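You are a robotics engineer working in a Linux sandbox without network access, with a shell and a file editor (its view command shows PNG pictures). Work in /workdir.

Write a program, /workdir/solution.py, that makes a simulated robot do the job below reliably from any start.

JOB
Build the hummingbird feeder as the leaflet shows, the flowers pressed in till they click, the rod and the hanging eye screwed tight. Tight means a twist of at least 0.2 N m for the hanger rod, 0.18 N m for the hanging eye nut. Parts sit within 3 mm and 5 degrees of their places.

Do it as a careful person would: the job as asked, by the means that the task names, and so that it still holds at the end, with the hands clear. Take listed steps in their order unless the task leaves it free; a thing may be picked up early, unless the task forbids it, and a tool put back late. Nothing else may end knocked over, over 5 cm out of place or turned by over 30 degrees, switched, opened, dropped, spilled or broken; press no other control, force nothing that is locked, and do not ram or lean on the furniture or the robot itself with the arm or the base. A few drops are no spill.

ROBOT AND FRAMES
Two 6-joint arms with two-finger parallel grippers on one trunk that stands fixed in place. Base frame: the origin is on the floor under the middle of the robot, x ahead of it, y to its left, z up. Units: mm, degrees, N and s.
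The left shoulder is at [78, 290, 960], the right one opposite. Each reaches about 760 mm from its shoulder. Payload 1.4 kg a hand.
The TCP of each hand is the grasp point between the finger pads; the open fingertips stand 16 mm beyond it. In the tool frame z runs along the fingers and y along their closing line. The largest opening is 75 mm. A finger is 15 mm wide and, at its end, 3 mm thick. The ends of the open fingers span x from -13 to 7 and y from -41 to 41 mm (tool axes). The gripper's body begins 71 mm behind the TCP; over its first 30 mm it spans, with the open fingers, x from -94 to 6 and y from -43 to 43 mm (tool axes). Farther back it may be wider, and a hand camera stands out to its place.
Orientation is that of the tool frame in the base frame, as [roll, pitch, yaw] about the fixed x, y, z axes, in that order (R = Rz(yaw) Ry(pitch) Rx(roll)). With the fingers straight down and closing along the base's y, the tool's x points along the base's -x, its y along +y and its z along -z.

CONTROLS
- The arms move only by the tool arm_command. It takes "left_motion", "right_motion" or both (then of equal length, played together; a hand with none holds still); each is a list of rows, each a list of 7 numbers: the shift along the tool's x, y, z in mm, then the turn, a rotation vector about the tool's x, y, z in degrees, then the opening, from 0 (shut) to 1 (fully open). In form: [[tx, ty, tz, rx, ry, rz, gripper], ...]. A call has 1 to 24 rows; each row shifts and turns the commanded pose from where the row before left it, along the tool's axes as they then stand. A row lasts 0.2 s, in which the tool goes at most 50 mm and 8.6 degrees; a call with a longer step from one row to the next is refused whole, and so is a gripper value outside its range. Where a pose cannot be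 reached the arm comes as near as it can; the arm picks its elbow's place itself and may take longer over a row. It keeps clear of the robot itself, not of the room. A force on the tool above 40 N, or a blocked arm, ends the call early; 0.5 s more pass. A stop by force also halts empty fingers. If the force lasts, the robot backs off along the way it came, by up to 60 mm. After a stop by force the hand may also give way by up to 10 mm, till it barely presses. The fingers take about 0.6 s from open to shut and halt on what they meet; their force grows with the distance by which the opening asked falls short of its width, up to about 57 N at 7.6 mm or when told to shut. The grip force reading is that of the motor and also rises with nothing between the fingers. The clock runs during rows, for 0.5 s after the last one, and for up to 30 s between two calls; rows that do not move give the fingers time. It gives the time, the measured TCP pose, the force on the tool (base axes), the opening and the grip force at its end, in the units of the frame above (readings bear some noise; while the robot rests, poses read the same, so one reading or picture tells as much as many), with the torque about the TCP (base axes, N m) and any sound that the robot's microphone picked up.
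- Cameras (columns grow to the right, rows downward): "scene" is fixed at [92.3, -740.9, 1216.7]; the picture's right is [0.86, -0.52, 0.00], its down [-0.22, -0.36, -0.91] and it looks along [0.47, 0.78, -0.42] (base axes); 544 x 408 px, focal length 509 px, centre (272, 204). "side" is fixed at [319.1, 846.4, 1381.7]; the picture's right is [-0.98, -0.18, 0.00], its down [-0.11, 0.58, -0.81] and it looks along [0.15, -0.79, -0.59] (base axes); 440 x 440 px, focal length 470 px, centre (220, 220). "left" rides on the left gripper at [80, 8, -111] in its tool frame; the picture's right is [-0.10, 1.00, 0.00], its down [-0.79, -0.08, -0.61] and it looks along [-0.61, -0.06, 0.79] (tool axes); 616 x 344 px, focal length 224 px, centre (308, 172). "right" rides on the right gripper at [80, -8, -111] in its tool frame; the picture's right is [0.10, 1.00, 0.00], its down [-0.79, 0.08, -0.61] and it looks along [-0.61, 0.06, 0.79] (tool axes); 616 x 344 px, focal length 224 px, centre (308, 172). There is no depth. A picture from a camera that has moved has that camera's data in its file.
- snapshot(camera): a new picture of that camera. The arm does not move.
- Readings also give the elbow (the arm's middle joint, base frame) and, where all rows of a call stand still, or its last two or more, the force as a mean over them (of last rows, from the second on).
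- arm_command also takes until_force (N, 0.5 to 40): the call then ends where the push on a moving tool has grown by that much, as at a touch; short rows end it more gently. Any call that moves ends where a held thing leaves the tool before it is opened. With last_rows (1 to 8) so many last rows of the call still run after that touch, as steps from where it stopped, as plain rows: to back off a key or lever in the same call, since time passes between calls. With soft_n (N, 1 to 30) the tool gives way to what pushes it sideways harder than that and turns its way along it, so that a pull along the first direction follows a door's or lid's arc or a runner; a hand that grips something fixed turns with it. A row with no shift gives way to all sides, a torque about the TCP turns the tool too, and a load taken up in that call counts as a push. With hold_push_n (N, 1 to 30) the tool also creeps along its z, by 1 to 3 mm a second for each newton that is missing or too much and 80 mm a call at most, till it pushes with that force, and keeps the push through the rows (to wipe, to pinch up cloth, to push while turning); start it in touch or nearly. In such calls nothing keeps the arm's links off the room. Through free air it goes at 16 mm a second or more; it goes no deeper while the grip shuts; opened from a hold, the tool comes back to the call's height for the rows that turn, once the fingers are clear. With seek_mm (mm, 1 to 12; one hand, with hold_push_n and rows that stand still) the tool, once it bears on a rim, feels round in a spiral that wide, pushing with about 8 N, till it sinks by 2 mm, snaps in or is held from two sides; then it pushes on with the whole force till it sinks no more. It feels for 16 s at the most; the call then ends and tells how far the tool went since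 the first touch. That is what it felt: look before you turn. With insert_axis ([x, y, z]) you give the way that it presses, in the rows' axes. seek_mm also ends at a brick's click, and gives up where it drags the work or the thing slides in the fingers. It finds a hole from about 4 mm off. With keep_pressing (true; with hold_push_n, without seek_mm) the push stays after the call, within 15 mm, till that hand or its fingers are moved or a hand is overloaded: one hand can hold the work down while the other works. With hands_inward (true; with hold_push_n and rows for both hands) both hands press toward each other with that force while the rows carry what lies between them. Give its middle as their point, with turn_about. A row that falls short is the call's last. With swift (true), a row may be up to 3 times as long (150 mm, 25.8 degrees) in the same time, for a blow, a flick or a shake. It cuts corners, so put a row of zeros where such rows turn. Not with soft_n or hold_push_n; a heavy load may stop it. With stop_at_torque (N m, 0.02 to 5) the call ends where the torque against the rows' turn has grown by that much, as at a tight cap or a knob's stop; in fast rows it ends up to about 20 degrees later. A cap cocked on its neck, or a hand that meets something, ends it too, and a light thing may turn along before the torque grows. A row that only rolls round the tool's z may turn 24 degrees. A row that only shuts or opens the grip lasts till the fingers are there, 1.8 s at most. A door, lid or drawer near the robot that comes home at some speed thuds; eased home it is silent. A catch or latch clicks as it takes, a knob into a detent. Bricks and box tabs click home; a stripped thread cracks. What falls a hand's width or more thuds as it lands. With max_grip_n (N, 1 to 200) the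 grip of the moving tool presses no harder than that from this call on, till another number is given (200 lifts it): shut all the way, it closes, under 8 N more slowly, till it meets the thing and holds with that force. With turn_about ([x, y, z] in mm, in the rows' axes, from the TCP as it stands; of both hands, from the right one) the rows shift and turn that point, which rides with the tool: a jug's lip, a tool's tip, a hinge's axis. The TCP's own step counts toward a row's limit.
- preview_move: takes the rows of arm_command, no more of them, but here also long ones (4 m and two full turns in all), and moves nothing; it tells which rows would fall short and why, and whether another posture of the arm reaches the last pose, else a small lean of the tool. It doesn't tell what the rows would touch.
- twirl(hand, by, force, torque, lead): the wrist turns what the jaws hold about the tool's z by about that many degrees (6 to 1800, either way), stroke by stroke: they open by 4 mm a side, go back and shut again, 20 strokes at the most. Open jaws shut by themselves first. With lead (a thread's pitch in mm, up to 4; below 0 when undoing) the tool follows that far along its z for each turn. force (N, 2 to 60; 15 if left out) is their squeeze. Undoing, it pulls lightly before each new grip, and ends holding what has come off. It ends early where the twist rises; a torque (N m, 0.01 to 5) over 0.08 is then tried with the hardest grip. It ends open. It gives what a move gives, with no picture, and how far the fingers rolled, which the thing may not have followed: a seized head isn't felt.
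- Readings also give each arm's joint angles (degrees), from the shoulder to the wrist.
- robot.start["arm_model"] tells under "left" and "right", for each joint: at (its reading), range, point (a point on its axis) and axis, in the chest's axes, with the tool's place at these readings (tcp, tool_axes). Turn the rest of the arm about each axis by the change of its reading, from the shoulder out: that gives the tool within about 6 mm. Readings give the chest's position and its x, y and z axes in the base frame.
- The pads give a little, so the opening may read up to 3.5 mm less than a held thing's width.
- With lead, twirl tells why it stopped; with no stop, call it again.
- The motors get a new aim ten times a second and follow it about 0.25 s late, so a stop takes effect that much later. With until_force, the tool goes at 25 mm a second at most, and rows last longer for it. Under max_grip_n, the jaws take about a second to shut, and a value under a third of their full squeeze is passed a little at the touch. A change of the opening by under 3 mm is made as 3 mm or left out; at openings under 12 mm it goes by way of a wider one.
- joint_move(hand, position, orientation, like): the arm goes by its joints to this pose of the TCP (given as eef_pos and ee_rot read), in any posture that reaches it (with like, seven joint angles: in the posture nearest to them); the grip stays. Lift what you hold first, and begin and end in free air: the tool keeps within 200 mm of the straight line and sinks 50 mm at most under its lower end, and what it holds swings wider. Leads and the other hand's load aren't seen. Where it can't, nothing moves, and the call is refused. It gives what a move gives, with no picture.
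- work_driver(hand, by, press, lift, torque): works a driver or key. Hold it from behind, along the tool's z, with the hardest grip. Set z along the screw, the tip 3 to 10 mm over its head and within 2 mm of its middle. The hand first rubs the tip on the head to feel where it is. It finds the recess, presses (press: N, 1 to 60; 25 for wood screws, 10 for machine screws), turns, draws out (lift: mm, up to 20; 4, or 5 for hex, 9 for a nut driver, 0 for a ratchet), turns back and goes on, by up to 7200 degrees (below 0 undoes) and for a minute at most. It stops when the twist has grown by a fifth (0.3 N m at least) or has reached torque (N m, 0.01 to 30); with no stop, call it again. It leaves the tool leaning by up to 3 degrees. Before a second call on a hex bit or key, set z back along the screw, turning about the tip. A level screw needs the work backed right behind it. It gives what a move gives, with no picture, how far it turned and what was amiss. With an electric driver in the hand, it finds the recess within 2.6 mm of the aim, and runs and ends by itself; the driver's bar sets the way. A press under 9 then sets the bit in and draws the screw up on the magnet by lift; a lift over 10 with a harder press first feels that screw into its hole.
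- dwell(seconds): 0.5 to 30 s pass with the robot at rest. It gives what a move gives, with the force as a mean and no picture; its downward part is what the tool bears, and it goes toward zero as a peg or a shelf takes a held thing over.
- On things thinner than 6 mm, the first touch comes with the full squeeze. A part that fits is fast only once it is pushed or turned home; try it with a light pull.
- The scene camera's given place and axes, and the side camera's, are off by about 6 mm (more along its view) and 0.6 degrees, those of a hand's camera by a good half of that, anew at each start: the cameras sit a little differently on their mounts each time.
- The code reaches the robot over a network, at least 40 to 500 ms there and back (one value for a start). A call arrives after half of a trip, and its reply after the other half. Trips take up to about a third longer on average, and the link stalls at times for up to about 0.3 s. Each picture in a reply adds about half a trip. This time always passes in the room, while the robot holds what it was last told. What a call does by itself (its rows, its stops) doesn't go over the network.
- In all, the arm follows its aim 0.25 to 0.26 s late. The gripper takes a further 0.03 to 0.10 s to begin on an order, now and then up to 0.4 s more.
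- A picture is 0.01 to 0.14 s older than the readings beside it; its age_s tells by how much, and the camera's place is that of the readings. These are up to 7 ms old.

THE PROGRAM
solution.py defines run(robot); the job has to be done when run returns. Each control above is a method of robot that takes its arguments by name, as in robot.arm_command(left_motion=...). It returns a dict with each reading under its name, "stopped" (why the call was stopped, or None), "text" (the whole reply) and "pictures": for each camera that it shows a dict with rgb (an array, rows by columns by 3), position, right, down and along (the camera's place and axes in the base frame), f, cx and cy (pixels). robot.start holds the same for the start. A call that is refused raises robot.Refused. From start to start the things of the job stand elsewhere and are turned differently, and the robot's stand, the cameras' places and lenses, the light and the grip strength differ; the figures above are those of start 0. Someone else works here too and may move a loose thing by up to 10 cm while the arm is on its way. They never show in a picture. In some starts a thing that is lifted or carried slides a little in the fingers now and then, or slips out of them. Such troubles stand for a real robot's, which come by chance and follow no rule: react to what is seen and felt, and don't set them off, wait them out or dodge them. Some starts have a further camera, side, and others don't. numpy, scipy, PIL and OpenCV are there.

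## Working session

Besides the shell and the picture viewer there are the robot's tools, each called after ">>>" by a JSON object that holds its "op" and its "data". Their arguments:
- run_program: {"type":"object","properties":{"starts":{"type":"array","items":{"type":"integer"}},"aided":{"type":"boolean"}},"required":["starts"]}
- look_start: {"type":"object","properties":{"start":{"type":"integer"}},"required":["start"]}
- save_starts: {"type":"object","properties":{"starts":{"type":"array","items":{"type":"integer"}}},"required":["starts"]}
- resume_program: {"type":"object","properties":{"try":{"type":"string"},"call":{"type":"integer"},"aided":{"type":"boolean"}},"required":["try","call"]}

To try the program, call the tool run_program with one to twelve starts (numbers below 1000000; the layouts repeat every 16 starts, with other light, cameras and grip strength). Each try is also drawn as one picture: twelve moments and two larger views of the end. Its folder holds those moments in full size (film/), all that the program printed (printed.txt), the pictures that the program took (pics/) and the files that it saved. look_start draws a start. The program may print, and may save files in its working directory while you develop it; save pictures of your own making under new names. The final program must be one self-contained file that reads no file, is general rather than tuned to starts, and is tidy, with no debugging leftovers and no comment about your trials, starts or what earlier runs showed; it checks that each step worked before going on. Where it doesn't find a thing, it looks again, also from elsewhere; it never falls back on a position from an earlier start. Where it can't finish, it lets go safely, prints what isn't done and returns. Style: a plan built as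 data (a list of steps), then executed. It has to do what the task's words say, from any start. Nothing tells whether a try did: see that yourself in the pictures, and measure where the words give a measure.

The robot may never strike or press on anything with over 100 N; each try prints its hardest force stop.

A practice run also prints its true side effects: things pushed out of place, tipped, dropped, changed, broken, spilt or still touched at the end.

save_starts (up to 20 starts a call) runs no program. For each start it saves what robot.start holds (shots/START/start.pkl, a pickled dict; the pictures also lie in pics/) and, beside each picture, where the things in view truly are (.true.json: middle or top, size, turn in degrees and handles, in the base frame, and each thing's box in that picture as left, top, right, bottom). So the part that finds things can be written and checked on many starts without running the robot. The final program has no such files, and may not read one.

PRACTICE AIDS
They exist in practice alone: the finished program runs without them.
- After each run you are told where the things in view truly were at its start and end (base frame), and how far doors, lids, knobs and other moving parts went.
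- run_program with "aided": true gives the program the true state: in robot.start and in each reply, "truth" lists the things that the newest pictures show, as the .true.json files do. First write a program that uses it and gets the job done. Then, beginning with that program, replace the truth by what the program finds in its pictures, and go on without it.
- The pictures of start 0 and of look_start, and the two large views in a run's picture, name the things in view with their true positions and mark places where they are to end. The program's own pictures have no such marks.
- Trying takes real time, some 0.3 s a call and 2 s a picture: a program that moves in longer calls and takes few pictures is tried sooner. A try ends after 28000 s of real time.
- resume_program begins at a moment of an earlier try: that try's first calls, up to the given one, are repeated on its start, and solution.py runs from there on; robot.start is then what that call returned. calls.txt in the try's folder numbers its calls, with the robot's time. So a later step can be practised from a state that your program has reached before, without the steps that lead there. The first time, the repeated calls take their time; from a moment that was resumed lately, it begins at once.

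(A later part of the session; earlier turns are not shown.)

```bash
cd /workdir/dev; cat mk.sh; cat e7.py; wc -l src/*.py; ls /workdir/runs | tail -20
```

```text
#!/bin/bash
cd /workdir/dev; cat src/[a-y]_*.py devlib.py $1 > ../solution.py; python3 -c "import ast;ast.parse(open('/workdir/solution.py').read())"
LIMIT=7800
def _print(*a): R0.say('TROUBLE',*a); os.path.exists('trouble.pkl') or open('trouble.pkl','wb').write(dumps(R0.b))
def run(robot):
    global R0
    R0,b=fresh(robot); globals()['print']=_print
    try:
        for i,step in enumerate(PLAN):
            if 'flower' in step.text and START in SKIP: continue
            ok=carry_out(b,step); R0.mark(f'{i}'); R0.say('STEP',step.text,ok)
            if not ok and step.needed and 'flower' not in step.text: return
        b.recover(); R0.say('DONE')
    except (Exception,Timeout): R0.say(traceback.format_exc())
SKIP=()
   152 src/a_geometry.py
   144 src/b_shapes.py
   154 src/c_pictures.py
   230 src/d_world.py
   130 src/e_arm.py
   144 src/f_finding.py
   291 src/g_hand.py
   117 src/h_grasps.py
   240 src/i_looking.py
   374 src/j_fitting.py
   181 src/k_screwing.py
    44 src/l_plan.py
  2201 total
013_start3
013_start4
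014_start1
014_start14
014_start3
014_start4
014_start6
014_start7
015_start0
015_start1
015_start11
015_start12
015_start15
015_start2
015_start3
015_start4
015_start5
015_start6
015_start7
015_start9
```

```bash
cd /workdir/dev; cat src/g_hand.py src/h_grasps.py
```

```text
# ---------------------------------------------------------------- moving

FRICTION = np.array([(0.28, 0.15, 0.34, 0.72, 0.66, 0.7), (0, 0.52, 0.29, 0.05, 0, 0)])
SAG = np.array([0.0, -0.085, -0.15, -0.25, 0.0, 0.0])
DELAY = np.array([0.0, 0.05, 0.06, 0.08, 0.1, 0.08])
STIFFNESS = np.radians([80, 80, 80, 10, 10, 10])
LIFT = np.array([0.0, -1.0, 0.0, 1.0, 0.0, 0.0])
TUCKED = np.array([0.0, 80.0])
OPEN = 75.0


class Trouble(Exception):
    """A step did not work."""


def pointing(azimuth, pitch):
    """Tool axes with the fingers leaning by pitch from straight down toward the azimuth."""
    return rot(np.multiply.outer(azimuth, UP)) @ rot(np.multiply.outer(pitch, (0, -1, 0))) @ np.diag([-1.0, 1.0, -1.0])


def eased(count):
    return (1 - np.cos(np.pi * np.arange(1, count + 1) / count))[:, None] / 2


class Hand(Arm):
    """Drives an arm. Each joint trails its command by its friction, so the command leads it by as much."""

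    def __init__(self, robot, world, side):
        super().__init__(world, robot.start, side)
        self.robot, self.reading, self.rows, self.sounds = robot, robot.start, [], ''
        self.command, self.grip, self.held, self.held_width, self.taken_at = self.q.copy(), 1.0, None, 0.0, None
        self.trail, self.trail_spread = np.zeros((6, 2)), np.array([np.diag([f, 0.15]) ** 2 for f in (0.1, 0.25, 0.2, 0.2, 0.15, 0.15)])

    @property
    def friction(self):
        return self.drag(self.q)[0]

    @property
    def twist(self):
        """The torque with which the tool turns something clockwise, seen from above."""
        return self.reading[self.side + '_ft_torque'][2]

    @property
    def slack(self):
        """The command at which the joints, as they stand, push on nothing."""
        return self.q + self.drag(self.q)[1]

    def drag(self, q):
        """By how many degrees friction and sag keep the joints from their command."""
        load = self.chain.loads(q)
        return FRICTION[0] + FRICTION[1] * np.abs(load) + self.trail[:, 0], SAG * load + self.trail[:, 1]

    def queue(self, commands):
        """Adds rows to the next call; a step too long for one row is split."""
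        for command in commands:
            for count in range(1, 40):
                poses = self.chain.links(np.linspace(self.command, command, count + 1))[0]
                steps = inv(poses[:-1]) @ poses[1:]
                rows = np.c_[steps[:, :3, 3], turn_of(steps[:, :3, :3]), np.full(count, self.grip)]
                if norm(rows[:, :3]).max() < 120 and norm(rows[:, 3:6]).max() < 25:
                    break
            self.rows, self.command = self.rows + list(rows), np.array(command)

    def send(self, commands, **options):
        """Plays the rows. Returns whether they ran to their end."""
        self.queue(commands)
        rows, self.rows = np.array(self.rows), []
        if (norm(rows[:, :3]) > 49).any() or (norm(rows[:, 3:6]) > 8.5).any():
            options['swift'] = True
        for first in range(0, len(rows), 24):
            self.reading = self.robot.arm_command(**{self.side + '_motion': rows[first:first + 24].tolist()}, **options)
            self.sounds += str(self.reading.get('heard') or '')
            for arm in self.world.arms:
                arm.read(self.reading)
            if self.reading['stopped']:
                self.command = self.q.copy()
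                break
        if self.held and self.width < max(self.held_width - 6, 0.3 * self.held_width):
            part = self.lose()
            raise Trouble('the %s slipped out' % part.kind)
        return not self.reading['stopped']

    def lose(self):
        part, self.held = self.held, None
        part.hand_to(None)
        part.put_at(raised(part.pose, self.world.board - put(part.pose, part.shape.cloud)[:, 2].min()), [20, 20, 5, 10, 10, 0])
        part.sure = False
        return part

    def follow(self, path, rest=2, free=True, push=0.0):
        """Takes the joints along the path, a row for each of its points, pushing down with the tool if asked."""
        start, at, lead, way, commands = self.q, self.q, self.command - self.slack, np.zeros(6), []
        lead = np.clip(lead, -self.friction, self.friction)
        speeds = np.gradient(np.vstack([start, path, path[-1]]), axis=0)[1:-1] / 0.2
        speeds[-1] = 0
        for q, speed, friction, sag in zip(path, speeds, *self.drag(path)):
            moves = np.abs(q - at) > 0.12
            way = np.where(moves, np.sign(q - at), way)
            lead = np.where(moves, way * friction, lead)
            at = np.where(moves | (np.sign(q - at) == way), q, at)
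            commands.append(at + lead + sag + DELAY * speed + (self.lead_for(q, push) if push else 0))
        done = self.send(commands + commands[-1:] * rest)
        if done and free and len(path) > 4:
            self.learn_trail(way * (np.abs(self.q - start) > 1.5) * (way == np.sign(self.q - start)))
        return done

    def learn_trail(self, way):
        """Learns how far the joints that moved trail their command."""
        misses = np.clip(self.command - self.slack - way * self.friction, -0.6, 0.6)
        for j in np.flatnonzero(way):
            row, spread = np.array([way[j], 1.0]), self.trail_spread[j] + np.diag([0.02, 0.04]) ** 2
            gain = spread @ row / (row @ spread @ row + 0.22 ** 2)
            self.trail[j] += gain * misses[j]
            self.trail_spread[j] = spread - np.outer(gain, row @ spread)

    def line(self, goal, speed=110, **options):
        """Moves the tool straight to a true pose."""
        step = gap(self.pose, goal)
        length = max(norm(step[:3]), 2.5 * norm(step[3:]))
        path, room = self.solve(moved(self.pose, eased(int(6 * length / speed + 0.4 * np.sqrt(length)) + 2) * step))
        if room.min() < -4 or np.abs(np.diff(np.vstack([self.q, path]), axis=0)).max() > 25:
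            raise Trouble('the %s arm does not reach' % self.side)
        return self.follow(path, **options)

    def clearance(self, poses, points, width):
        """For each tool pose, the gripper's distance from the nearest of the points (80 at most), and its lowest height."""
        low = np.min([put(pose, block.corners)[..., 2].min(-1) for pose, block in self.blocks(poses, width)], 0)
        points = points[points[:, 2] > low.min() - 40]
        points = points[norm(points[:, None] - put(poses[::3], (-20, 0, -90))).min(1) < 260]
        near = np.full(len(poses), 80.0)
        for pose, block in self.blocks(poses, width) if len(points) else ():
            near = np.minimum(near, block.distance(pose, points))
        return near, low

    def cloud(self, q=None):
        """Points on this arm and on what it holds, for the other arm to keep away from."""
        q = self.q if q is None else q
        joints, tool = self.chain.links(q)[1], self.pose_at(q)
        corners = [put(pose, (block.corners[:, None] + block.corners).reshape(-1, 3)[::3] / 2) for pose, block in self.blocks(tool)]
        forearm = line(joints[2], joints[3], 40)[0][:, None] + 45 * np.r_[np.eye(3), -np.eye(3)]
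        load = [put(tool @ self.held.local, self.held.cloud)] if self.held else []
        return np.concatenate(corners + load + [forearm.reshape(-1, 3)])

    def obstacles(self, skip=(), arms=True):
        clouds = [put(part.pose, part.shape.cloud) for part in self.world.things()
                  if part not in skip and part.parent not in skip and not part.carried]
        return np.concatenate(clouds + [arm.cloud() for arm in self.world.arms if arms and arm is not self] + [np.zeros((1, 3))])

    def room_along(self, path, points):
        """The distance of the gripper and of what it holds from the points and the board, along a path."""
        poses = self.pose_at(path)
        near, low = self.clearance(poses, points, self.width if self.held else max(self.width, self.grip * OPEN))
        if self.held:
            load = put(poses @ self.held.local, self.held.cloud[::4])
            middle, bottom, top = load.mean(1), load[..., 2].min(1), load[..., 2].max(1)
            radius = norm((load - middle[:, None])[..., :2]).max(1)
            aside = norm(points[None, :, :2] - middle[:, None, :2]) - radius[:, None]
            apart = np.maximum(bottom[:, None] - points[:, 2], points[:, 2] - top[:, None])
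            near, low = np.minimum(near, np.maximum(aside, apart).min(1)), np.minimum(low, bottom)
        return np.minimum(near, low - self.world.board - BOARD)

    def route(self, q, start=None):
        """The way by the joints to q that rises least while it keeps clear, and how much room it has to spare."""
        start = self.q if start is None else start
        points, u, best = self.obstacles(), np.linspace(0, 1, 25)[:, None], (-np.inf, None)
        ends = self.room_along(np.array([start, q]), points)
        for height, wait in ((0, 0), (4, 0.03), (8, 0.07), (13, 0.11), (19, 0.13), (13, 0.25), (26, 0.13), (26, 0.27)):
            across = ramp(u, wait, 1 - wait)
            hump = np.sin(np.pi / 2 * np.minimum(ramp(u, 0, 0.35), ramp(u, 1, 0.65)))
            path = start + (q - start) * (3 * across ** 2 - 2 * across ** 3 if height else u) + height * hump * LIFT
            path = np.clip(path, np.minimum(self.chain.limits[0] + 3, np.minimum(start, q)),
                           np.maximum(self.chain.limits[1] - 3, np.maximum(start, q)))
            tool = self.pose_at(path)[:, :3, 3]
            wanted = np.minimum(25, np.minimum(ends[0] - 2 + 0.25 * norm(tool - tool[0]), ends[1] - 2 + 0.25 * norm(tool - tool[-1])))
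            best = max(best, ((self.room_along(path, points) - wanted).min(), path), key=lambda way: way[0])
            if best[0] > 0:
                break
        return best

    def detour(self, q):
        """The best way to q by a place higher up, or nearer to the trunk, than its two ends."""
        ways = []
        for end in (q, self.q):
            for via in (end + 14 * LIFT, end + 28 * LIFT, np.r_[end[0], TUCKED, end[3:]]):
                via = np.clip(via, self.chain.limits[0] + 3, self.chain.limits[1] - 3)
                if self.room_along(via[None], self.obstacles())[0] > 15:
                    legs = self.route(via), self.route(q, via)
                    ways.append((min(spare for spare, _ in legs), np.vstack([path for _, path in legs])))
                    if ways[-1][0] > 0:
                        return ways[-1]
        return max(ways, key=lambda way: way[0], default=(-np.inf, None))

    def travel(self, path, speed):
        length = np.r_[0, np.cumsum(np.abs(np.diff(path, axis=0) * (1.2, 1.2, 1, 0.8, 0.7, 0.55)).max(1) + 1e-9)]
        stations = eased(int(6 * length[-1] / speed + 0.5 * np.sqrt(length[-1])) + 2)[:, 0] * length[-1]
        if not self.follow(np.array([np.interp(stations, length, joint) for joint in path.T]).T):
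            raise Trouble('the %s arm was stopped on its way' % self.side)

    def reach(self, poses):
        """Joint angles for tool poses, wherever the arm now stands, and their room."""
        wrist = put(poses, (-44, 0, -166)) - self.chain.points[0]
        q = np.zeros(poses.shape[:-2] + (6,)) + (0, 35, 90, 35, 90, 0)
        q[..., 0] = -heading(wrist)
        q[..., 5] = np.clip((heading(poses[..., :3, 1]) - heading(wrist) + 90) % 360 - 180, -125, 125)
        return self.solve(poses, q)

    def outside(self, pose, least=45):
        """A pose clear of all things, which the arm reaches, and from which the open fingers slide straight to this one."""
        slant, far, lean = np.reshape(np.meshgrid([0, 25, -25, 50, -50, 75, -75, 100, -100], [least, 70, 100], [0, 12, 24]), (3, -1))
        outward = unit(np.cross(pose[:3, 3] - self.chain.points[0], UP))
        steps = np.c_[far[:, None] * around(slant)[:, [1, 0]] @ (pose[:3, [0, 2]] * (1, -1)).T, np.outer(lean, outward)]
        effort, points, best = 0.05 * far + 0.1 * lean + 0.03 * np.abs(slant), self.obstacles(), (-np.inf, pose)
        reached = self.reach(moved(pose, steps))[1] > 2
        for i in np.argsort(effort):
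            if reached[i] and 14 - effort[i] > best[0]:
                poses = moved(pose, np.outer(np.linspace(0, 1, 9), steps[i]))
                near, low = self.clearance(poses, points, self.grip * OPEN)
                if near.min() > min(near[0], 4) - 1.5 and low.min() > min(low[0] - 1, self.world.board + 25) and self.reach(poses[1:])[1].min() > -2:
                    shut = min(self.clearance(poses[-1:], points, width)[0][0] for width in (0, 25, 50))
                    best = max(best, (min(shut, 14) - effort[i], poses[-1]), key=lambda way: way[0])
        return best[1]

    def withdraw(self):
        if self.clearance(self.pose[None], self.obstacles(arms=False), 0)[0][0] < 14 or self.pose[2, 3] < self.world.board + 50:
            self.line(self.outside(self.pose))

    def set_fingers(self, width, force=None):
        self.grip = float(np.clip(width / OPEN, 0, 1))
        return self.send([self.command], **({'max_grip_n': force} if force else {}))

    def sway(self, point):
        """How a point of the tool moves for each degree of each joint."""
        return (lever(point - self.pose[:3, 3]) @ self.kinematics()[1])[:3]

    def miss(self, point, target):
        """How far the target lies beside the arc on which the shoulder alone moves a point of the tool."""
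        along = unit(self.sway(point)[:, 1])
        return target - point - along * (along @ (target - point))

    def trim(self, point, target):
        """Brings the point onto that arc with the wrist, whose roll makes the finest steps. The shoulder keeps the height."""
        whole, step = self.sway(point), np.zeros(6)
        sway = np.array([self.miss(point, point + column) for column in whole.T]).T
        for joints in ([3, 5], [3, 4]):
            step[:] = 0
            step[joints] = np.clip(np.linalg.lstsq(sway[:, joints], self.miss(point, target), rcond=None)[0], -3, 3)
            if abs(step[5]) < 2.2:
                break
        step[1] = -(whole @ step)[2] / whole[2, 1]
        way = np.sign(step) * (np.abs(step) * norm(whole.T) > (0, 2.0, 0, 0.35, 0.35, 0.15))
        ready = np.where(way != 0, self.slack + way * np.maximum(self.friction, way * (self.command - self.slack)), self.command)
        before = self.q
        self.send([ready + share * np.abs(way) * step for share in (0, 0.6, 1, 1, 1)])
        self.trace('trim', np.round(step * np.abs(way), 2).tolist(), np.round(self.q - before, 2).tolist(), quiet=True)

    def dip(self, point, depth):
        """Lowers a point of the tool by the shoulder alone."""
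        step = np.eye(6)[1] * -depth / self.sway(point)[2, 1]
        return self.follow(self.q + np.outer((0.13 / abs(step[1]), 0.45, 0.85, 1), step), free=False)

    def rub(self, point):
        """Rubs a point that bears lightly on something to and fro, in lanes side by side, so that it drops into a hole."""
        sway = self.sway(point)
        reach = self.friction[3] + norm(sway[:, 3]) * 0.06 / STIFFNESS[3] / 1.2 + 2.0 / norm(sway[:2, 3])
        lanes = np.repeat([0, 0.7, -0.7, 1.4, -1.4], 4) / norm(sway[:2, 5])
        commands = np.tile(self.command, (22, 1))
        commands[:, 1] -= np.linspace(0, 3, 22) / sway[2, 1]
        commands[:, 3] = self.slack[3] + np.r_[-0.5, -1, -np.cos(np.arange(1, 19) * np.pi / 4), 0, 0] * reach * np.sign(sway[2, 3])
        commands[2:, 5] = self.slack[5] + lanes + np.sign(lanes) * self.friction[5]
        commands[-2:, 5] = self.slack[5]
        self.send(commands)

    def lead_for(self, q, force, point=None):
        """How far the command has to lead the joints to push straight down (N) at a point, by default the TCP."""
        J = self.chain.jacobian(q)[1]
        return -force * (J if point is None else lever(point - self.pose[:3, 3]) @ J)[2] / np.radians(1000) / STIFFNESS

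    def most_push(self):
        """The hardest push before the command leads the tool so far that the arm counts as blocked."""
        lag = self.kinematics()[1] @ self.lead_for(self.q, 1.0)
        return min(105 / norm(lag[:3]), 18 / norm(lag[3:]))

    def press(self, point, force):
        """Pushes a point of the tool straight down for a moment."""
        pushes = self.slack + np.outer((0.3, 0.6, 0.85, 1, 1, 1, 0.6, 0.3), self.lead_for(self.q, force, point))
        self.send([*pushes, self.command, self.command])

    def picture(self):
        return Picture(self.camera, self.robot.snapshot(camera=self.side)['pictures'][self.side])


# ---------------------------------------------------------------- choosing grasps

# Where on its axis a part is held and how wide it is there, how low the fingertips may go, how far the TCP
# stays back, how hard the fingers press, and every how many degrees the part offers them a grip.
Hold = namedtuple('Hold', 'height width floor depth force every', defaults=[15])
HOLDS = {'cover': Hold(21, 25.6, 11.5, 4, 35), 'ring': Hold(10, 37.2, 2.5, 4, 30), 'flower': Hold(22, 30.5, 13.5, 5, 42, 60),
         'rod': Hold(106, 5.6, 84, 0, 40), 'roof': Hold(35, 26.8, 26.5, 4, 35), 'cup': Hold(16, 51.5, 3, 3, 20),
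         'nut': Hold(8, 26, 2, 8, 40), 'basin': Hold(64, 6.6, 58.3, 4, 57)}
AZIMUTHS = np.arange(24) * 15.0
BACK = frame((0, 0, -50))

# A part is set down at pose, turned by one of turns; it comes from rise above, and is then screwed on by twist.
# A firm goal needs the grip that the part offers. The fingers should not lean by more than lean; to spare them
# that, the part may be left tilted by as much as it rights itself.
Goal = namedtuple('Goal', 'pose turns rise twist firm lean rights', defaults=[0, False, 90, 0])
Grasp = namedtuple('Grasp', 'cost hand tool turn opening')


def upright(pose):
    return angle(pose[:3, 2], UP) < 30


def tip_height(poses, opening=0.0):
    return put(poses, [(x, y, TIP) for x in (6.4, -5.5) for y in (opening / 2, -opening / 2)])[..., 2].min(-1)


def grips(hold, pitches, first=0.0):
    """Tool poses in the part's frame, by azimuth and pitch, each as deep as the fingertips may go."""
    poses = frame(hold.height * UP, pointing(first + AZIMUTHS[:, None], pitches[None, :])) @ frame((1.5, 0, 0))
    depth = np.clip((hold.floor - tip_height(poses)) / np.maximum(-poses[..., 2, 2], 0.3), hold.depth, 12.5)
    return poses @ frame(-depth[..., None] * UP)


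def strain(hand, poses, *further):
    """A cost for each tool pose, infinite unless the arm reaches it and the further poses that belong to it."""
    cost, down = np.full(poses.shape[:-2], np.inf), poses[..., 2, 2] < 0.1
    if down.any():
        q, room = hand.reach(poses[down])
        for pose in further:
            good = room > 3
            if good.any():
                room[good] = np.minimum(room[good], hand.reach(pose[down][good])[1])
        lean = angle(poses[down][:, :3, 2], -UP)
        cost[down] = np.where(room > 3, 3.5 * ramp(room, 18, 3) ** 2 + (lean / 35) ** 2 + (q[:, 5] / 110) ** 2 + ((q[:, 4] - 90) / 50) ** 2, np.inf)
    return cost


def placing_strain(hand, goal, tools):
    poses = goal.pose @ tools
    return strain(hand, poses, raised(poses, goal.rise), *([goal.pose @ spin(-goal.twist) @ tools] if goal.twist else []))


def crowding(hand, pose, points, width, floor, own=()):
    """A cost for how near the gripper comes to things, at the pose and on its way there."""
    near, low = hand.clearance(pose @ frame(np.outer((0, -15, -35), UP)), points, width)
    palm = min(put(pose, block.corners)[:, 2].min() for block in PALM + FINGER[2:]) - hand.world.board
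    if len(own) and hand.clearance(pose[None], own, width)[0][0] < 1 or near.min() < 2.5 or low[0] < floor + 1.5 or palm < 8:
        return np.inf
    return 3 * ramp(near.min(), 10, 2.5) ** 2 + 2 * ramp(palm, 25, 8) ** 2


def spared(pitch, goal):
    """By how much a part that rights itself is left tilted, so that the gripper stays clear of the table."""
    return np.clip(pitch - np.clip(pitch, -30, 40), -goal.rights, goal.rights)


def best_grasp(hand, part, pose, goal, others):
    """The best way for a hand to take the part from the pose to the goal, clear of the points in others."""
    hold, floor = HOLDS[part.kind], put(pose, part.shape.cloud)[:, 2].min()
    pitches = np.arange(-30, 61, 7.5) if upright(pose) else np.arange(-100, 101, 7.5)
    tools = grips(hold, pitches, 0 if upright(pose) else heading(pose[2, :3]))
    tools = tools @ frame(-np.clip(floor + 3 - tip_height(pose @ tools, hold.width + 16), 0, 10)[..., None] * UP)
    taking, take = pose @ tools, np.full(tools.shape[:2], np.inf)
    askew = AZIMUTHS[:, None] % (hold.every if upright(pose) else 180) > 0
    offered = ~(askew & goal.firm) & (np.abs(taking[..., 2, 1]) < (0.45 if upright(pose) else 0.3))
    take[offered] = strain(hand, taking[offered], raised(taking[offered], 35))
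    take += 3 * askew
    if np.isinf(take.min()):
        return None
    place, steps = np.full(take.shape, np.inf), np.round(np.asarray(goal.turns) / 15).astype(int)
    useful = np.any([np.roll(np.isfinite(take), step, 0) for step in steps], 0)
    placed = grips(hold, pitches - spared(pitches, goal)) if goal.rights else tools
    place[useful] = placing_strain(hand, goal, placed[useful])
    place += ((pitches - 12) / 45) ** 2 * upright(goal.pose) + (np.maximum(pitches - goal.lean, 0) / 4) ** 2
    place += (spared(pitches, goal) / 20) ** 2
    costs = take[:, None] + place[(np.arange(24)[:, None] + steps) % 24]
    own = put(pose, part.shape.cloud[norm(part.shape.cloud[:, :2]) > hold.width / 2 + 3])
    openings, fetching, leaving, best = ((min(OPEN, hold.width + 20), 0), (hold.width + 11, 2.2)), {}, {}, None
    for index in np.argsort(costs, axis=None)[:1500]:
        i, k, j = np.unravel_index(index, costs.shape)
        cost, n = costs[i, k, j], (i + steps[k]) % 24
        if not np.isfinite(cost) or best and cost > best.cost - 0.1:
            break
        if (i, j) not in fetching:
            fetching[i, j] = min((crowding(hand, taking[i, j], others, width, floor, own) + extra, width) for width, extra in openings)
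        if np.isfinite(fetching[i, j][0]) and (n, j) not in leaving:
            leaving[n, j] = crowding(hand, goal.pose @ placed[n, j], others, hold.width + 8, hand.world.board - BOARD)
        cost += fetching[i, j][0] + leaving.get((n, j), 0)
        if np.isfinite(cost) and (best is None or cost < best.cost):
            best = Grasp(cost, hand, tools[i, j], goal.turns[k], fetching[i, j][1])
    return best


def righted(hand, goal):
    """The held part's pose in the tool once it has righted itself."""
    local = hand.held.local
    return moved(local, np.eye(6)[4] * -spared(heading(-local[[2, 0], 2]), goal))


def best_turn(hand, goal):
    """The turn at which the hand best sets down what it holds, as that now sits between its fingers."""
    tools, others = spin(np.array(goal.turns)) @ inv(righted(hand, goal)), hand.obstacles(arms=False)
    costs = [cost + min(5, crowding(hand, goal.pose @ tool, others, hand.width + 8, hand.world.board - BOARD)) if cost < np.inf else cost
             for cost, tool in zip(placing_strain(hand, goal, tools), tools)]
    return goal.turns[np.argmin(costs)] if min(costs) < np.inf else None
```

```bash
cd /workdir/dev; cat src/j_fitting.py
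```

```text
# ---------------------------------------------------------------- fitting parts

# What a part sits on and how high in that one's frame; how far above that it meets its hole or pin, with which
# height of its own; from how high it comes; how well it must be aimed; how far the fingers may lean; the turns it
# may have; and where it comes to rest before it is pressed or screwed on.
Seat = namedtuple('Seat', 'on height mouth aim clear tolerance lean turns rest', defaults=[AZIMUTHS, 0.0])
SEATS = {'cover': Seat('basin', 29.0, 34.0, 5.0, 55, 1.0, 40), 'ring': Seat('cover', 9.0, 18.8, 0.0, 45, 1.2, 40, AZIMUTHS[::6]),
         'flower': Seat('cover', 1.0, 8.0, 0.0, 30, 0.9, 22, rest=1.3), 'rod': Seat('basin', 56.8, 11.2, 0.0, 33, 0.9, 22, rest=8.8),
         'roof': Seat('rod', 57.0, 59.0, 22.5, 100, 1.2, 32), 'cup': Seat('rod', 100.2, 38.3, 0.0, 60, 0.9, 25),
         'nut': Seat('rod', 127.9, 10.6, 0.0, 32, 0.9, 22, rest=8.2)}
THREADED = ('rod', 'nut')
PECKS = 1.8 * np.r_[np.zeros((2, 3)), around([0, 180, 90, 270])]
AWKWARD = 6.0
EASY_REACH = 455.0


class Mount:
    """A part on its way onto its seat. Heights count from where it is to end."""

    def __init__(self, part, port=None):
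        self.part, self.port, self.seat, self.turn = part, port, SEATS[part.kind], 0.0
        self.offset = self.seat.height * UP + (0 if port is None else PORT_RADIUS * around(90.0 * port))
        self.keyed = len(self.seat.turns) < len(AZIMUTHS)

    def pose(self, height=0.0):
        return self.part.world.parts[self.seat.on].pose @ frame(self.offset + height * UP) @ spin(self.turn)

    def goal(self):
        return Goal(self.pose() @ spin(-self.turn), self.seat.turns, self.seat.clear, 60 * (self.part.kind in THREADED), True, self.seat.lean)

    def tool(self, height):
        return self.pose(height) @ inv(self.part.local)

    @property
    def point(self):
        return put(self.part.pose, self.seat.aim * UP)

    @property
    def mouth(self):
        return put(self.pose(self.seat.mouth), self.seat.aim * UP)

    @property
    def height(self):
        return put(inv(self.pose()), self.point)[2] - self.seat.aim

    @property
    def aside(self):
        return norm(put(inv(self.pose()), self.point)[:2])

    @property
    def tilt(self):
        return angle(self.part.pose[:3, 2], self.pose()[:3, 2])

    @property
    def askew(self):
        return heading(self.part.pose[:3, 0] @ self.pose()[:3, :3])

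    def entered(self):
        return self.height < self.seat.mouth - min(3.0, 0.6 * (self.seat.mouth - self.seat.rest))

    def seated(self):
        return self.aside < 3 and self.tilt < 4 and self.height < self.seat.rest + 2.5 and (not self.keyed or abs(self.askew) < 4)


class Handler(Looker):
    """Takes parts and sets them down."""

    def __init__(self, robot):
        super().__init__(robot)
        self.homes, self.site = {}, None

    def choose(self, part, pose, goal, extra=np.zeros((0, 3))):
        """The best grasp of either hand that takes the part from the pose to the goal."""
        others = np.r_[self.left.obstacles(skip=[part], arms=False), extra]
        found = [best_grasp(hand, part, pose, goal, others) for hand in self.hands]
        return min((grasp for grasp in found if grasp), key=lambda grasp: grasp.cost, default=None)

    def stretch(self, point):
        """How far the nearer arm has to reach out for the point."""
        return min(norm((point - hand.chain.points[0])[:2]) for hand in self.hands)

    def wide_parts(self, *kinds):
        """Points on parts of the feeder as they will sit where it is finished."""
        heights = {'basin': 0, 'ring': 38, 'rod': 57, 'roof': 114}
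        site = self.basin.place if self.site is None else self.site
        return np.concatenate([SHAPES[kind].cloud + site + heights[kind] * UP for kind in kinds])

    def rests(self, part, pose):
        """The ways to set down a part that has the pose, upright or as it lies: where it is, or where a wide part first stood."""
        others = np.r_[self.left.obstacles(skip=[part], arms=False), self.wide_parts('basin', 'ring')]
        others = others[others[:, 2] < self.world.board + 70, :2]
        own = np.append(put(pose, part.shape.middle)[:2], put(pose, part.shape.cloud)[:, 2].min())
        spots = [own]
        for other, home in self.homes.items():
            spare = min(other.shape.radius - part.shape.radius - 10, 0.55 * other.shape.radius)
            ways = around([heading(hand.chain.points[0] - home) for hand in self.hands] + [0, 90, 270])
            spots += [home, *home + spare * ways] if spare > 15 else [home] if spare > -18 else []
        for spot in spots:
            free = norm(others - spot[:2]).min() - 3
            if free > part.shape.radius:
                yield Goal(frame(spot), AZIMUTHS, 30, rights=40 * (part.kind == 'nut' and not upright(pose)))
            for turn in AZIMUTHS[::3] if free > part.shape.size and not upright(pose) else ():
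                yield Goal(frame(spot) @ spin(turn) @ frame(-own) @ pose, [0.0], 30)

    def relay(self, part, goal, limit=np.inf):
        """Moves the part to a spot from which it goes to the goal at a cost under the limit. Returns whether there was one."""
        options, shoulder = [], min((hand.chain.points[0] for hand in self.hands), key=lambda point: norm(point - goal.pose[:3, 3]))
        rests = sorted(self.rests(part, part.pose), key=lambda rest: norm(rest.pose[:3, 3] - shoulder) + 1000 * (not upright(rest.pose)))
        for rest in rests:
            first = self.choose(part, part.pose, rest)
            second = first and self.choose(part, rest.pose, goal)
            if second and second.cost < limit:
                options.append((second.cost + first.cost / 2, first, rest))
                if len(options) == 6 or second.cost + first.cost < AWKWARD:
                    break
        if options:
            cost, first, rest = min(options, key=lambda option: option[0])
            self.trace('relay', part.kind, first.hand.side, first.cost, cost - first.cost / 2, rest.pose[:3, 3], upright(rest.pose))
            self.take(part, first)
            self.set_down(first.hand, rest)
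        return bool(options)

    def fetch(self, part, mounts):
        """Takes the part with the grasp that best suits one of the mounts. Returns the hand and that mount."""
        if part.carried:
            return part.parent, mounts[0]
        for last in (False, False, False, True):
            self.locate(part)
            options = [(grasp, mount) for mount in mounts for grasp in [self.choose(part, part.pose, mount.goal())] if grasp]
            grasp, mount = min(options, key=lambda option: option[0].cost, default=(None, mounts[0]))
            self.trace('fetch', part.kind, part.place, grasp and (grasp.hand.side, round(grasp.cost, 1), round(angle(grasp.tool[:3, 2], -UP))))
            if last or grasp and grasp.cost < AWKWARD or not self.relay(part, mount.goal(), grasp.cost - 2.5 if grasp else np.inf):
                break
        if grasp is None:
            raise Trouble('no hand gets the %s to its seat' % part.kind)
        self.take(part, grasp)
        return grasp.hand, mount

    def take(self, part, grasp):
        hand, planned = grasp.hand, part.pose
        hand.grip = grasp.opening / OPEN
        self.make_room(hand, planned @ grasp.tool)
        outside = hand.outside(planned @ grasp.tool, 50)
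        self.move(hand, outside)
        for back in (50, 18):
            picture = hand.picture()
            if not self.study(picture, [part]) and (back > 20 or self.world.outline(picture, part, 8)[1] > 0.6):
                part.sure = False
                raise Trouble('the %s is not where it was' % part.kind)
            if back > 20:
                way = gap(planned @ grasp.tool, outside)
                hand.line(moved(part.pose @ grasp.tool, way * 18 / max(18, norm(way[:3]))), speed=70)
        self.close_in(hand, part.pose @ grasp.tool)
        if part.parent is None and part.pose[2, 2] > 0.999 and part.shape.radius > 50:
            self.homes.setdefault(part, part.place)
        self.grasp(hand, part)
        self.lift(hand)
        self.look(hand, part)
        self.trace('took', part.kind, hand.width, gap(inv(grasp.tool), part.local))

    def lift(self, hand, height=30):
        """Lifts the held part straight up; off the build, far enough to clear it."""
        part = hand.held
        if part is not self.basin and norm((part.place - self.basin.place)[:2]) < 60:
            height = max(5, SEATS[part.kind].clear - Mount(part).height)
        hand.line(raised(hand.pose, height))

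    def close_in(self, hand, pose, tolerance=1.8):
        for speed in (70, 40, 40):
            if norm(gap(hand.pose, pose)[:3]) > tolerance:
                hand.line(pose, speed=speed)

    def pinch(self, hand, hold):
        hand.set_fingers(0, hold.force)
        return abs(hand.width - hold.width + 1) < 4

    def grasp(self, hand, part):
        """Shuts the fingers on a round part, which centres it between them."""
        hold, opening = HOLDS[part.kind], hand.width
        if not self.pinch(hand, hold):
            self.trace('missed', hand.width)
            hand.set_fingers(opening)
            part.sure = False
            raise Trouble('the fingers missed the %s' % part.kind)
        hand.held, hand.held_width, hand.taken_at, hand.sounds, part.level = part, hand.width, part.pose, '', False
        part.hand_to(hand)
        part.loosen([0.7, 3, 0.7, 4, 1.5, 0.5])
        local, rows = part.local, np.zeros((2, len(self.world.state)))
        rows[0, part.at] = lever(local[:3, 2] * hold.height)[1] / 0.4
        rows[1, part.at[3:]] = np.cross(local[:3, 2], (0, 1, 0)) / 1.5
        self.world.learn(rows, -np.array([put(local, hold.height * UP)[1] / 0.4, np.degrees(local[1, 2]) / 1.5]))

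    def let_go(self, hand, parent):
        """Eases off, opens the fingers and draws them away."""
        part, hand.held = hand.held, None
        part.hand_to(parent)
        part.loosen([1.5, 1.5, 2, 1.5, 1.5, 1.5])
        hand.queue([hand.slack] * 2)
        hand.set_fingers(hand.width + 14)
        hand.withdraw()

    def set_down(self, hand, goal):
        part, turn = hand.held, best_turn(hand, goal)
        if turn is None:
            raise Trouble('the %s cannot be set down there' % part.kind)
        pose = goal.pose @ spin(turn)
        self.move(hand, raised(pose, 28) @ inv(righted(hand, goal)))
        self.look(hand, part, self.built()[0])
        part.put_at(righted(hand, goal))
        hand.line(raised(pose, 8) @ inv(part.local), speed=50)
        hand.dip(part.place, part.place[2] - pose[2, 3] + 3)
        self.let_go(hand, None)

    def put_away(self, hand):
        """Sets down what the hand holds at a free spot, or else where it was taken."""
        self.lift(hand, 10)
        rests = self.rests(hand.held, hand.taken_at) if hand.held is not self.basin else ()
        self.set_down(hand, next((rest for rest in rests if best_turn(hand, rest) is not None), Goal(hand.taken_at, AZIMUTHS, 30)))

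    def clear_space(self):
        """Picks the site for finishing the feeder, and moves those parts away that no hand could take once it grows there."""
        small = [part for part in self.world.things() if part.parent is None and part.shape.radius < 30]
        costs = {part: self.choose(part, part.pose, Goal(part.pose, [0.0], 30)) for part in small}
        hemmed_in = any(costs[part] is None and norm(part.place - self.basin.place) < 150 for part in small)
        home = self.homes.get(self.parts['cover'], self.basin.place)
        if hemmed_in or self.stretch(self.basin.place) > max(EASY_REACH, self.stretch(home) + 25):
            self.site = home
        for part, now in costs.items():
            wide = self.wide_parts('basin', 'ring', *(('rod', 'roof') if part.kind in ('cup', 'nut') else ()))
            if now and norm(wide - part.place).min() < 130:
                later = self.choose(part, part.pose, Goal(part.pose, [0.0], 30), wide)
                self.trace('space', part.kind, now.cost, later and later.cost, quiet=True)
                if later is None or later.cost > now.cost + 5:
                    self.locate(part)
                    self.relay(part, Goal(frame(wide.mean(0) + 60 * UP), AZIMUTHS, 30))

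    def carry_build(self):
        """Carries the build by its stud to the site where it is to be finished."""
        if self.site is not None and norm(self.basin.place - self.site) > 40:
            goal = Goal(frame(self.site), AZIMUTHS, 30)
            grasp = self.choose(self.basin, self.basin.pose, goal)
            if grasp is None:
                raise Trouble('no hand can carry the basin')
            self.trace('carry', grasp.hand.side, grasp.cost, angle(grasp.tool[:3, 2], -UP), self.site)
            self.take(self.basin, grasp)
            self.set_down(grasp.hand, goal)
            self.locate_build()
        self.site = None


class Fitter(Handler):
    """Puts parts on their seats."""

    def __init__(self, robot):
        super().__init__(robot)
        self.free_ports = [0, 1, 2, 3]

    def aim(self, hand, mount, offset):
        """Brings the held part to where the shoulder alone can dip it into its hole, or onto its pin."""
        seat, far = mount.seat, True
        for last in [False] * 5 + [True]:
            if far:
                arc = hand.sway(mount.point)[:, 1]
                hand.line(frame(9 * arc / arc[2] + offset) @ mount.tool(seat.mouth), speed=50)
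            seen = self.measure(hand, mount.part)
            miss, above = norm(hand.miss(mount.point, mount.mouth + offset)), mount.height - seat.mouth
            self.trace('aim', above, hand.miss(mount.point, mount.mouth + offset), 'tilt', mount.tilt, ''.join(part.kind[:2] for part in seen))
            far = miss > 6 or not 2.0 < above < 15 or mount.tilt > 5
            if last or not far and miss < seat.tolerance:
                return
            if not far:
                hand.trim(mount.point, mount.mouth + offset)

    def enter(self, hand, mount):
        """Dips the part; if it bears on a rim, nudges it and then rubs it about. Returns whether it may be in."""
        hand.dip(mount.point, mount.height - mount.seat.mouth + 5.5)
        for nudge in (partial(hand.press, force=6), hand.rub, None):
            self.measure(hand, mount.part)
            self.trace('dipped', mount.height - mount.seat.mouth, 'aside', mount.aside, 'tilt', mount.tilt, true=mount.part.kind)
            if mount.entered() or mount.aside > 5 or nudge is None or nudge == hand.rub and angle(hand.pose[:3, 2], -UP) > 35:
                return mount.aside < 5 and (mount.entered() or mount.part.kind in THREADED)
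            nudge(mount.point)

    def insert(self, hand, mount, finish):
        """Brings the held part over its seat and tries to start it in, until finish tells that it is home."""
        seat, turn = mount.seat, best_turn(hand, mount.goal())
        if turn is None:
            raise Trouble('the %s sits badly in the fingers' % mount.part.kind)
        mount.turn = turn
        self.watch(hand, mount.mouth, mount.tool(seat.clear), *(mount.pose() @ spin(-turn) @ inv(mount.part.local)
                                                               for turn in ((0, 50, 100) if mount.part.kind in THREADED else (0,))))
        self.move(hand, mount.tool(seat.clear))
        self.measure(hand, mount.part)
        if norm(gap(hand.pose, mount.tool(seat.clear))[:2]) > 12:
            self.move(hand, mount.tool(seat.clear))
        for offset in PECKS:
            self.aim(hand, mount, offset)
            if self.enter(hand, mount) and finish(hand, mount):
                return
            hand.line(raised(hand.pose, max(seat.mouth + 7 - mount.height, 3)), speed=50, free=False)
        raise Trouble('the %s does not go in' % mount.part.kind)

    def lower(self, hand, mount):
        """Lowers the part as far as it goes. Returns whether it is then well in."""
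        before = np.inf
        while mount.seat.rest + 1.5 < mount.height < before - 2.5:
            before = mount.height
            hand.line(mount.tool(max(before - 16, mount.seat.rest - 3)), speed=40, free=False)
            self.trace('lower', mount.height, mount.aside)
        return mount.height < mount.seat.mouth - 8

    def click(self, hand, mount):
        """Presses the flower harder and harder. Returns whether it has clicked."""
        for force in (22, 30, 37, 45):
            hand.press(mount.point, force)
            self.trace('press', force, hand.sounds, mount.height, mount.aside)
            if 'snap' in hand.sounds:
                return True
            self.measure(hand, mount.part)
            if not mount.entered():
                break
        return False

    def on_seat(self, mount, eyes):
        """Looks at a part that has been let go. Returns whether it is seen on its seat."""
        part, pictures = mount.part, [eye.picture() for eye in eyes]
        for picture in pictures:
            self.study(picture, self.built())

        def trial(local):
            part.put_at(local, [1.2, 1.2, 3, 2, 2, 3])
            return max([self.world.track(picture, part, 1.0) for picture in pictures])
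        resting = inv(self.basin.pose) @ mount.pose(mount.seat.rest)
        part.sure = bool(self.world.best_of(part, [partial(trial, local) for local in (resting, part.local)], 0.4, 0.7))
        self.trace('released', part.sure, mount.height, mount.aside, mount.tilt, mount.askew, mount.seated(), true=part.kind)
        if not part.sure:
            part.put_at(resting, [1.2, 1.2, 3, 2, 2, 3])
        return part.sure and mount.seated()

    def release(self, hand, mount):
        """Lets go of the part. Returns whether it is seen on its seat, from here or on a closer look."""
        self.let_go(hand, self.basin)
        if not mount.keyed:
            mount.turn += mount.askew
        return self.on_seat(mount, self.hands) or any(self.on_seat(mount, [eye]) for eye in self.viewers(mount.pose()[:3, 3]))

    def fasten(self, mount):
        """From now on the part counts as mounted, square on its seat."""
        part, sideways = mount.part, [0, 1, 3, 4]
        misses = gap(part.local, inv(self.basin.pose) @ mount.pose())
        self.world.learn(np.eye(len(self.world.state))[part.at[sideways]] / 0.4, misses[sideways] / 0.4)
        part.fitted = part.sure = True

    def fit(self, name):
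        """Sets a part on its seat."""
        hand, mount = self.fetch(self.parts[name], [Mount(self.parts[name])])
        self.insert(hand, mount, self.lower)
        if not self.release(hand, mount):
            raise Trouble('the %s is not on its seat' % name)
        self.fasten(mount)

    def click_in(self):
        """Presses one more flower into a port until it clicks. Those near the arms go first and leave room for the others."""
        flower = min((self.parts[name] for name in FLOWERS if not self.parts[name].fitted),
                     key=lambda part: (not part.carried, not part.known, self.stretch(part.place)))
        hand, mount = self.fetch(flower, [Mount(flower, port) for port in self.free_ports])
        self.insert(hand, mount, self.click)
        self.free_ports.remove(mount.port)
        try:
            self.release(hand, mount)
        finally:
            self.fasten(mount)
```

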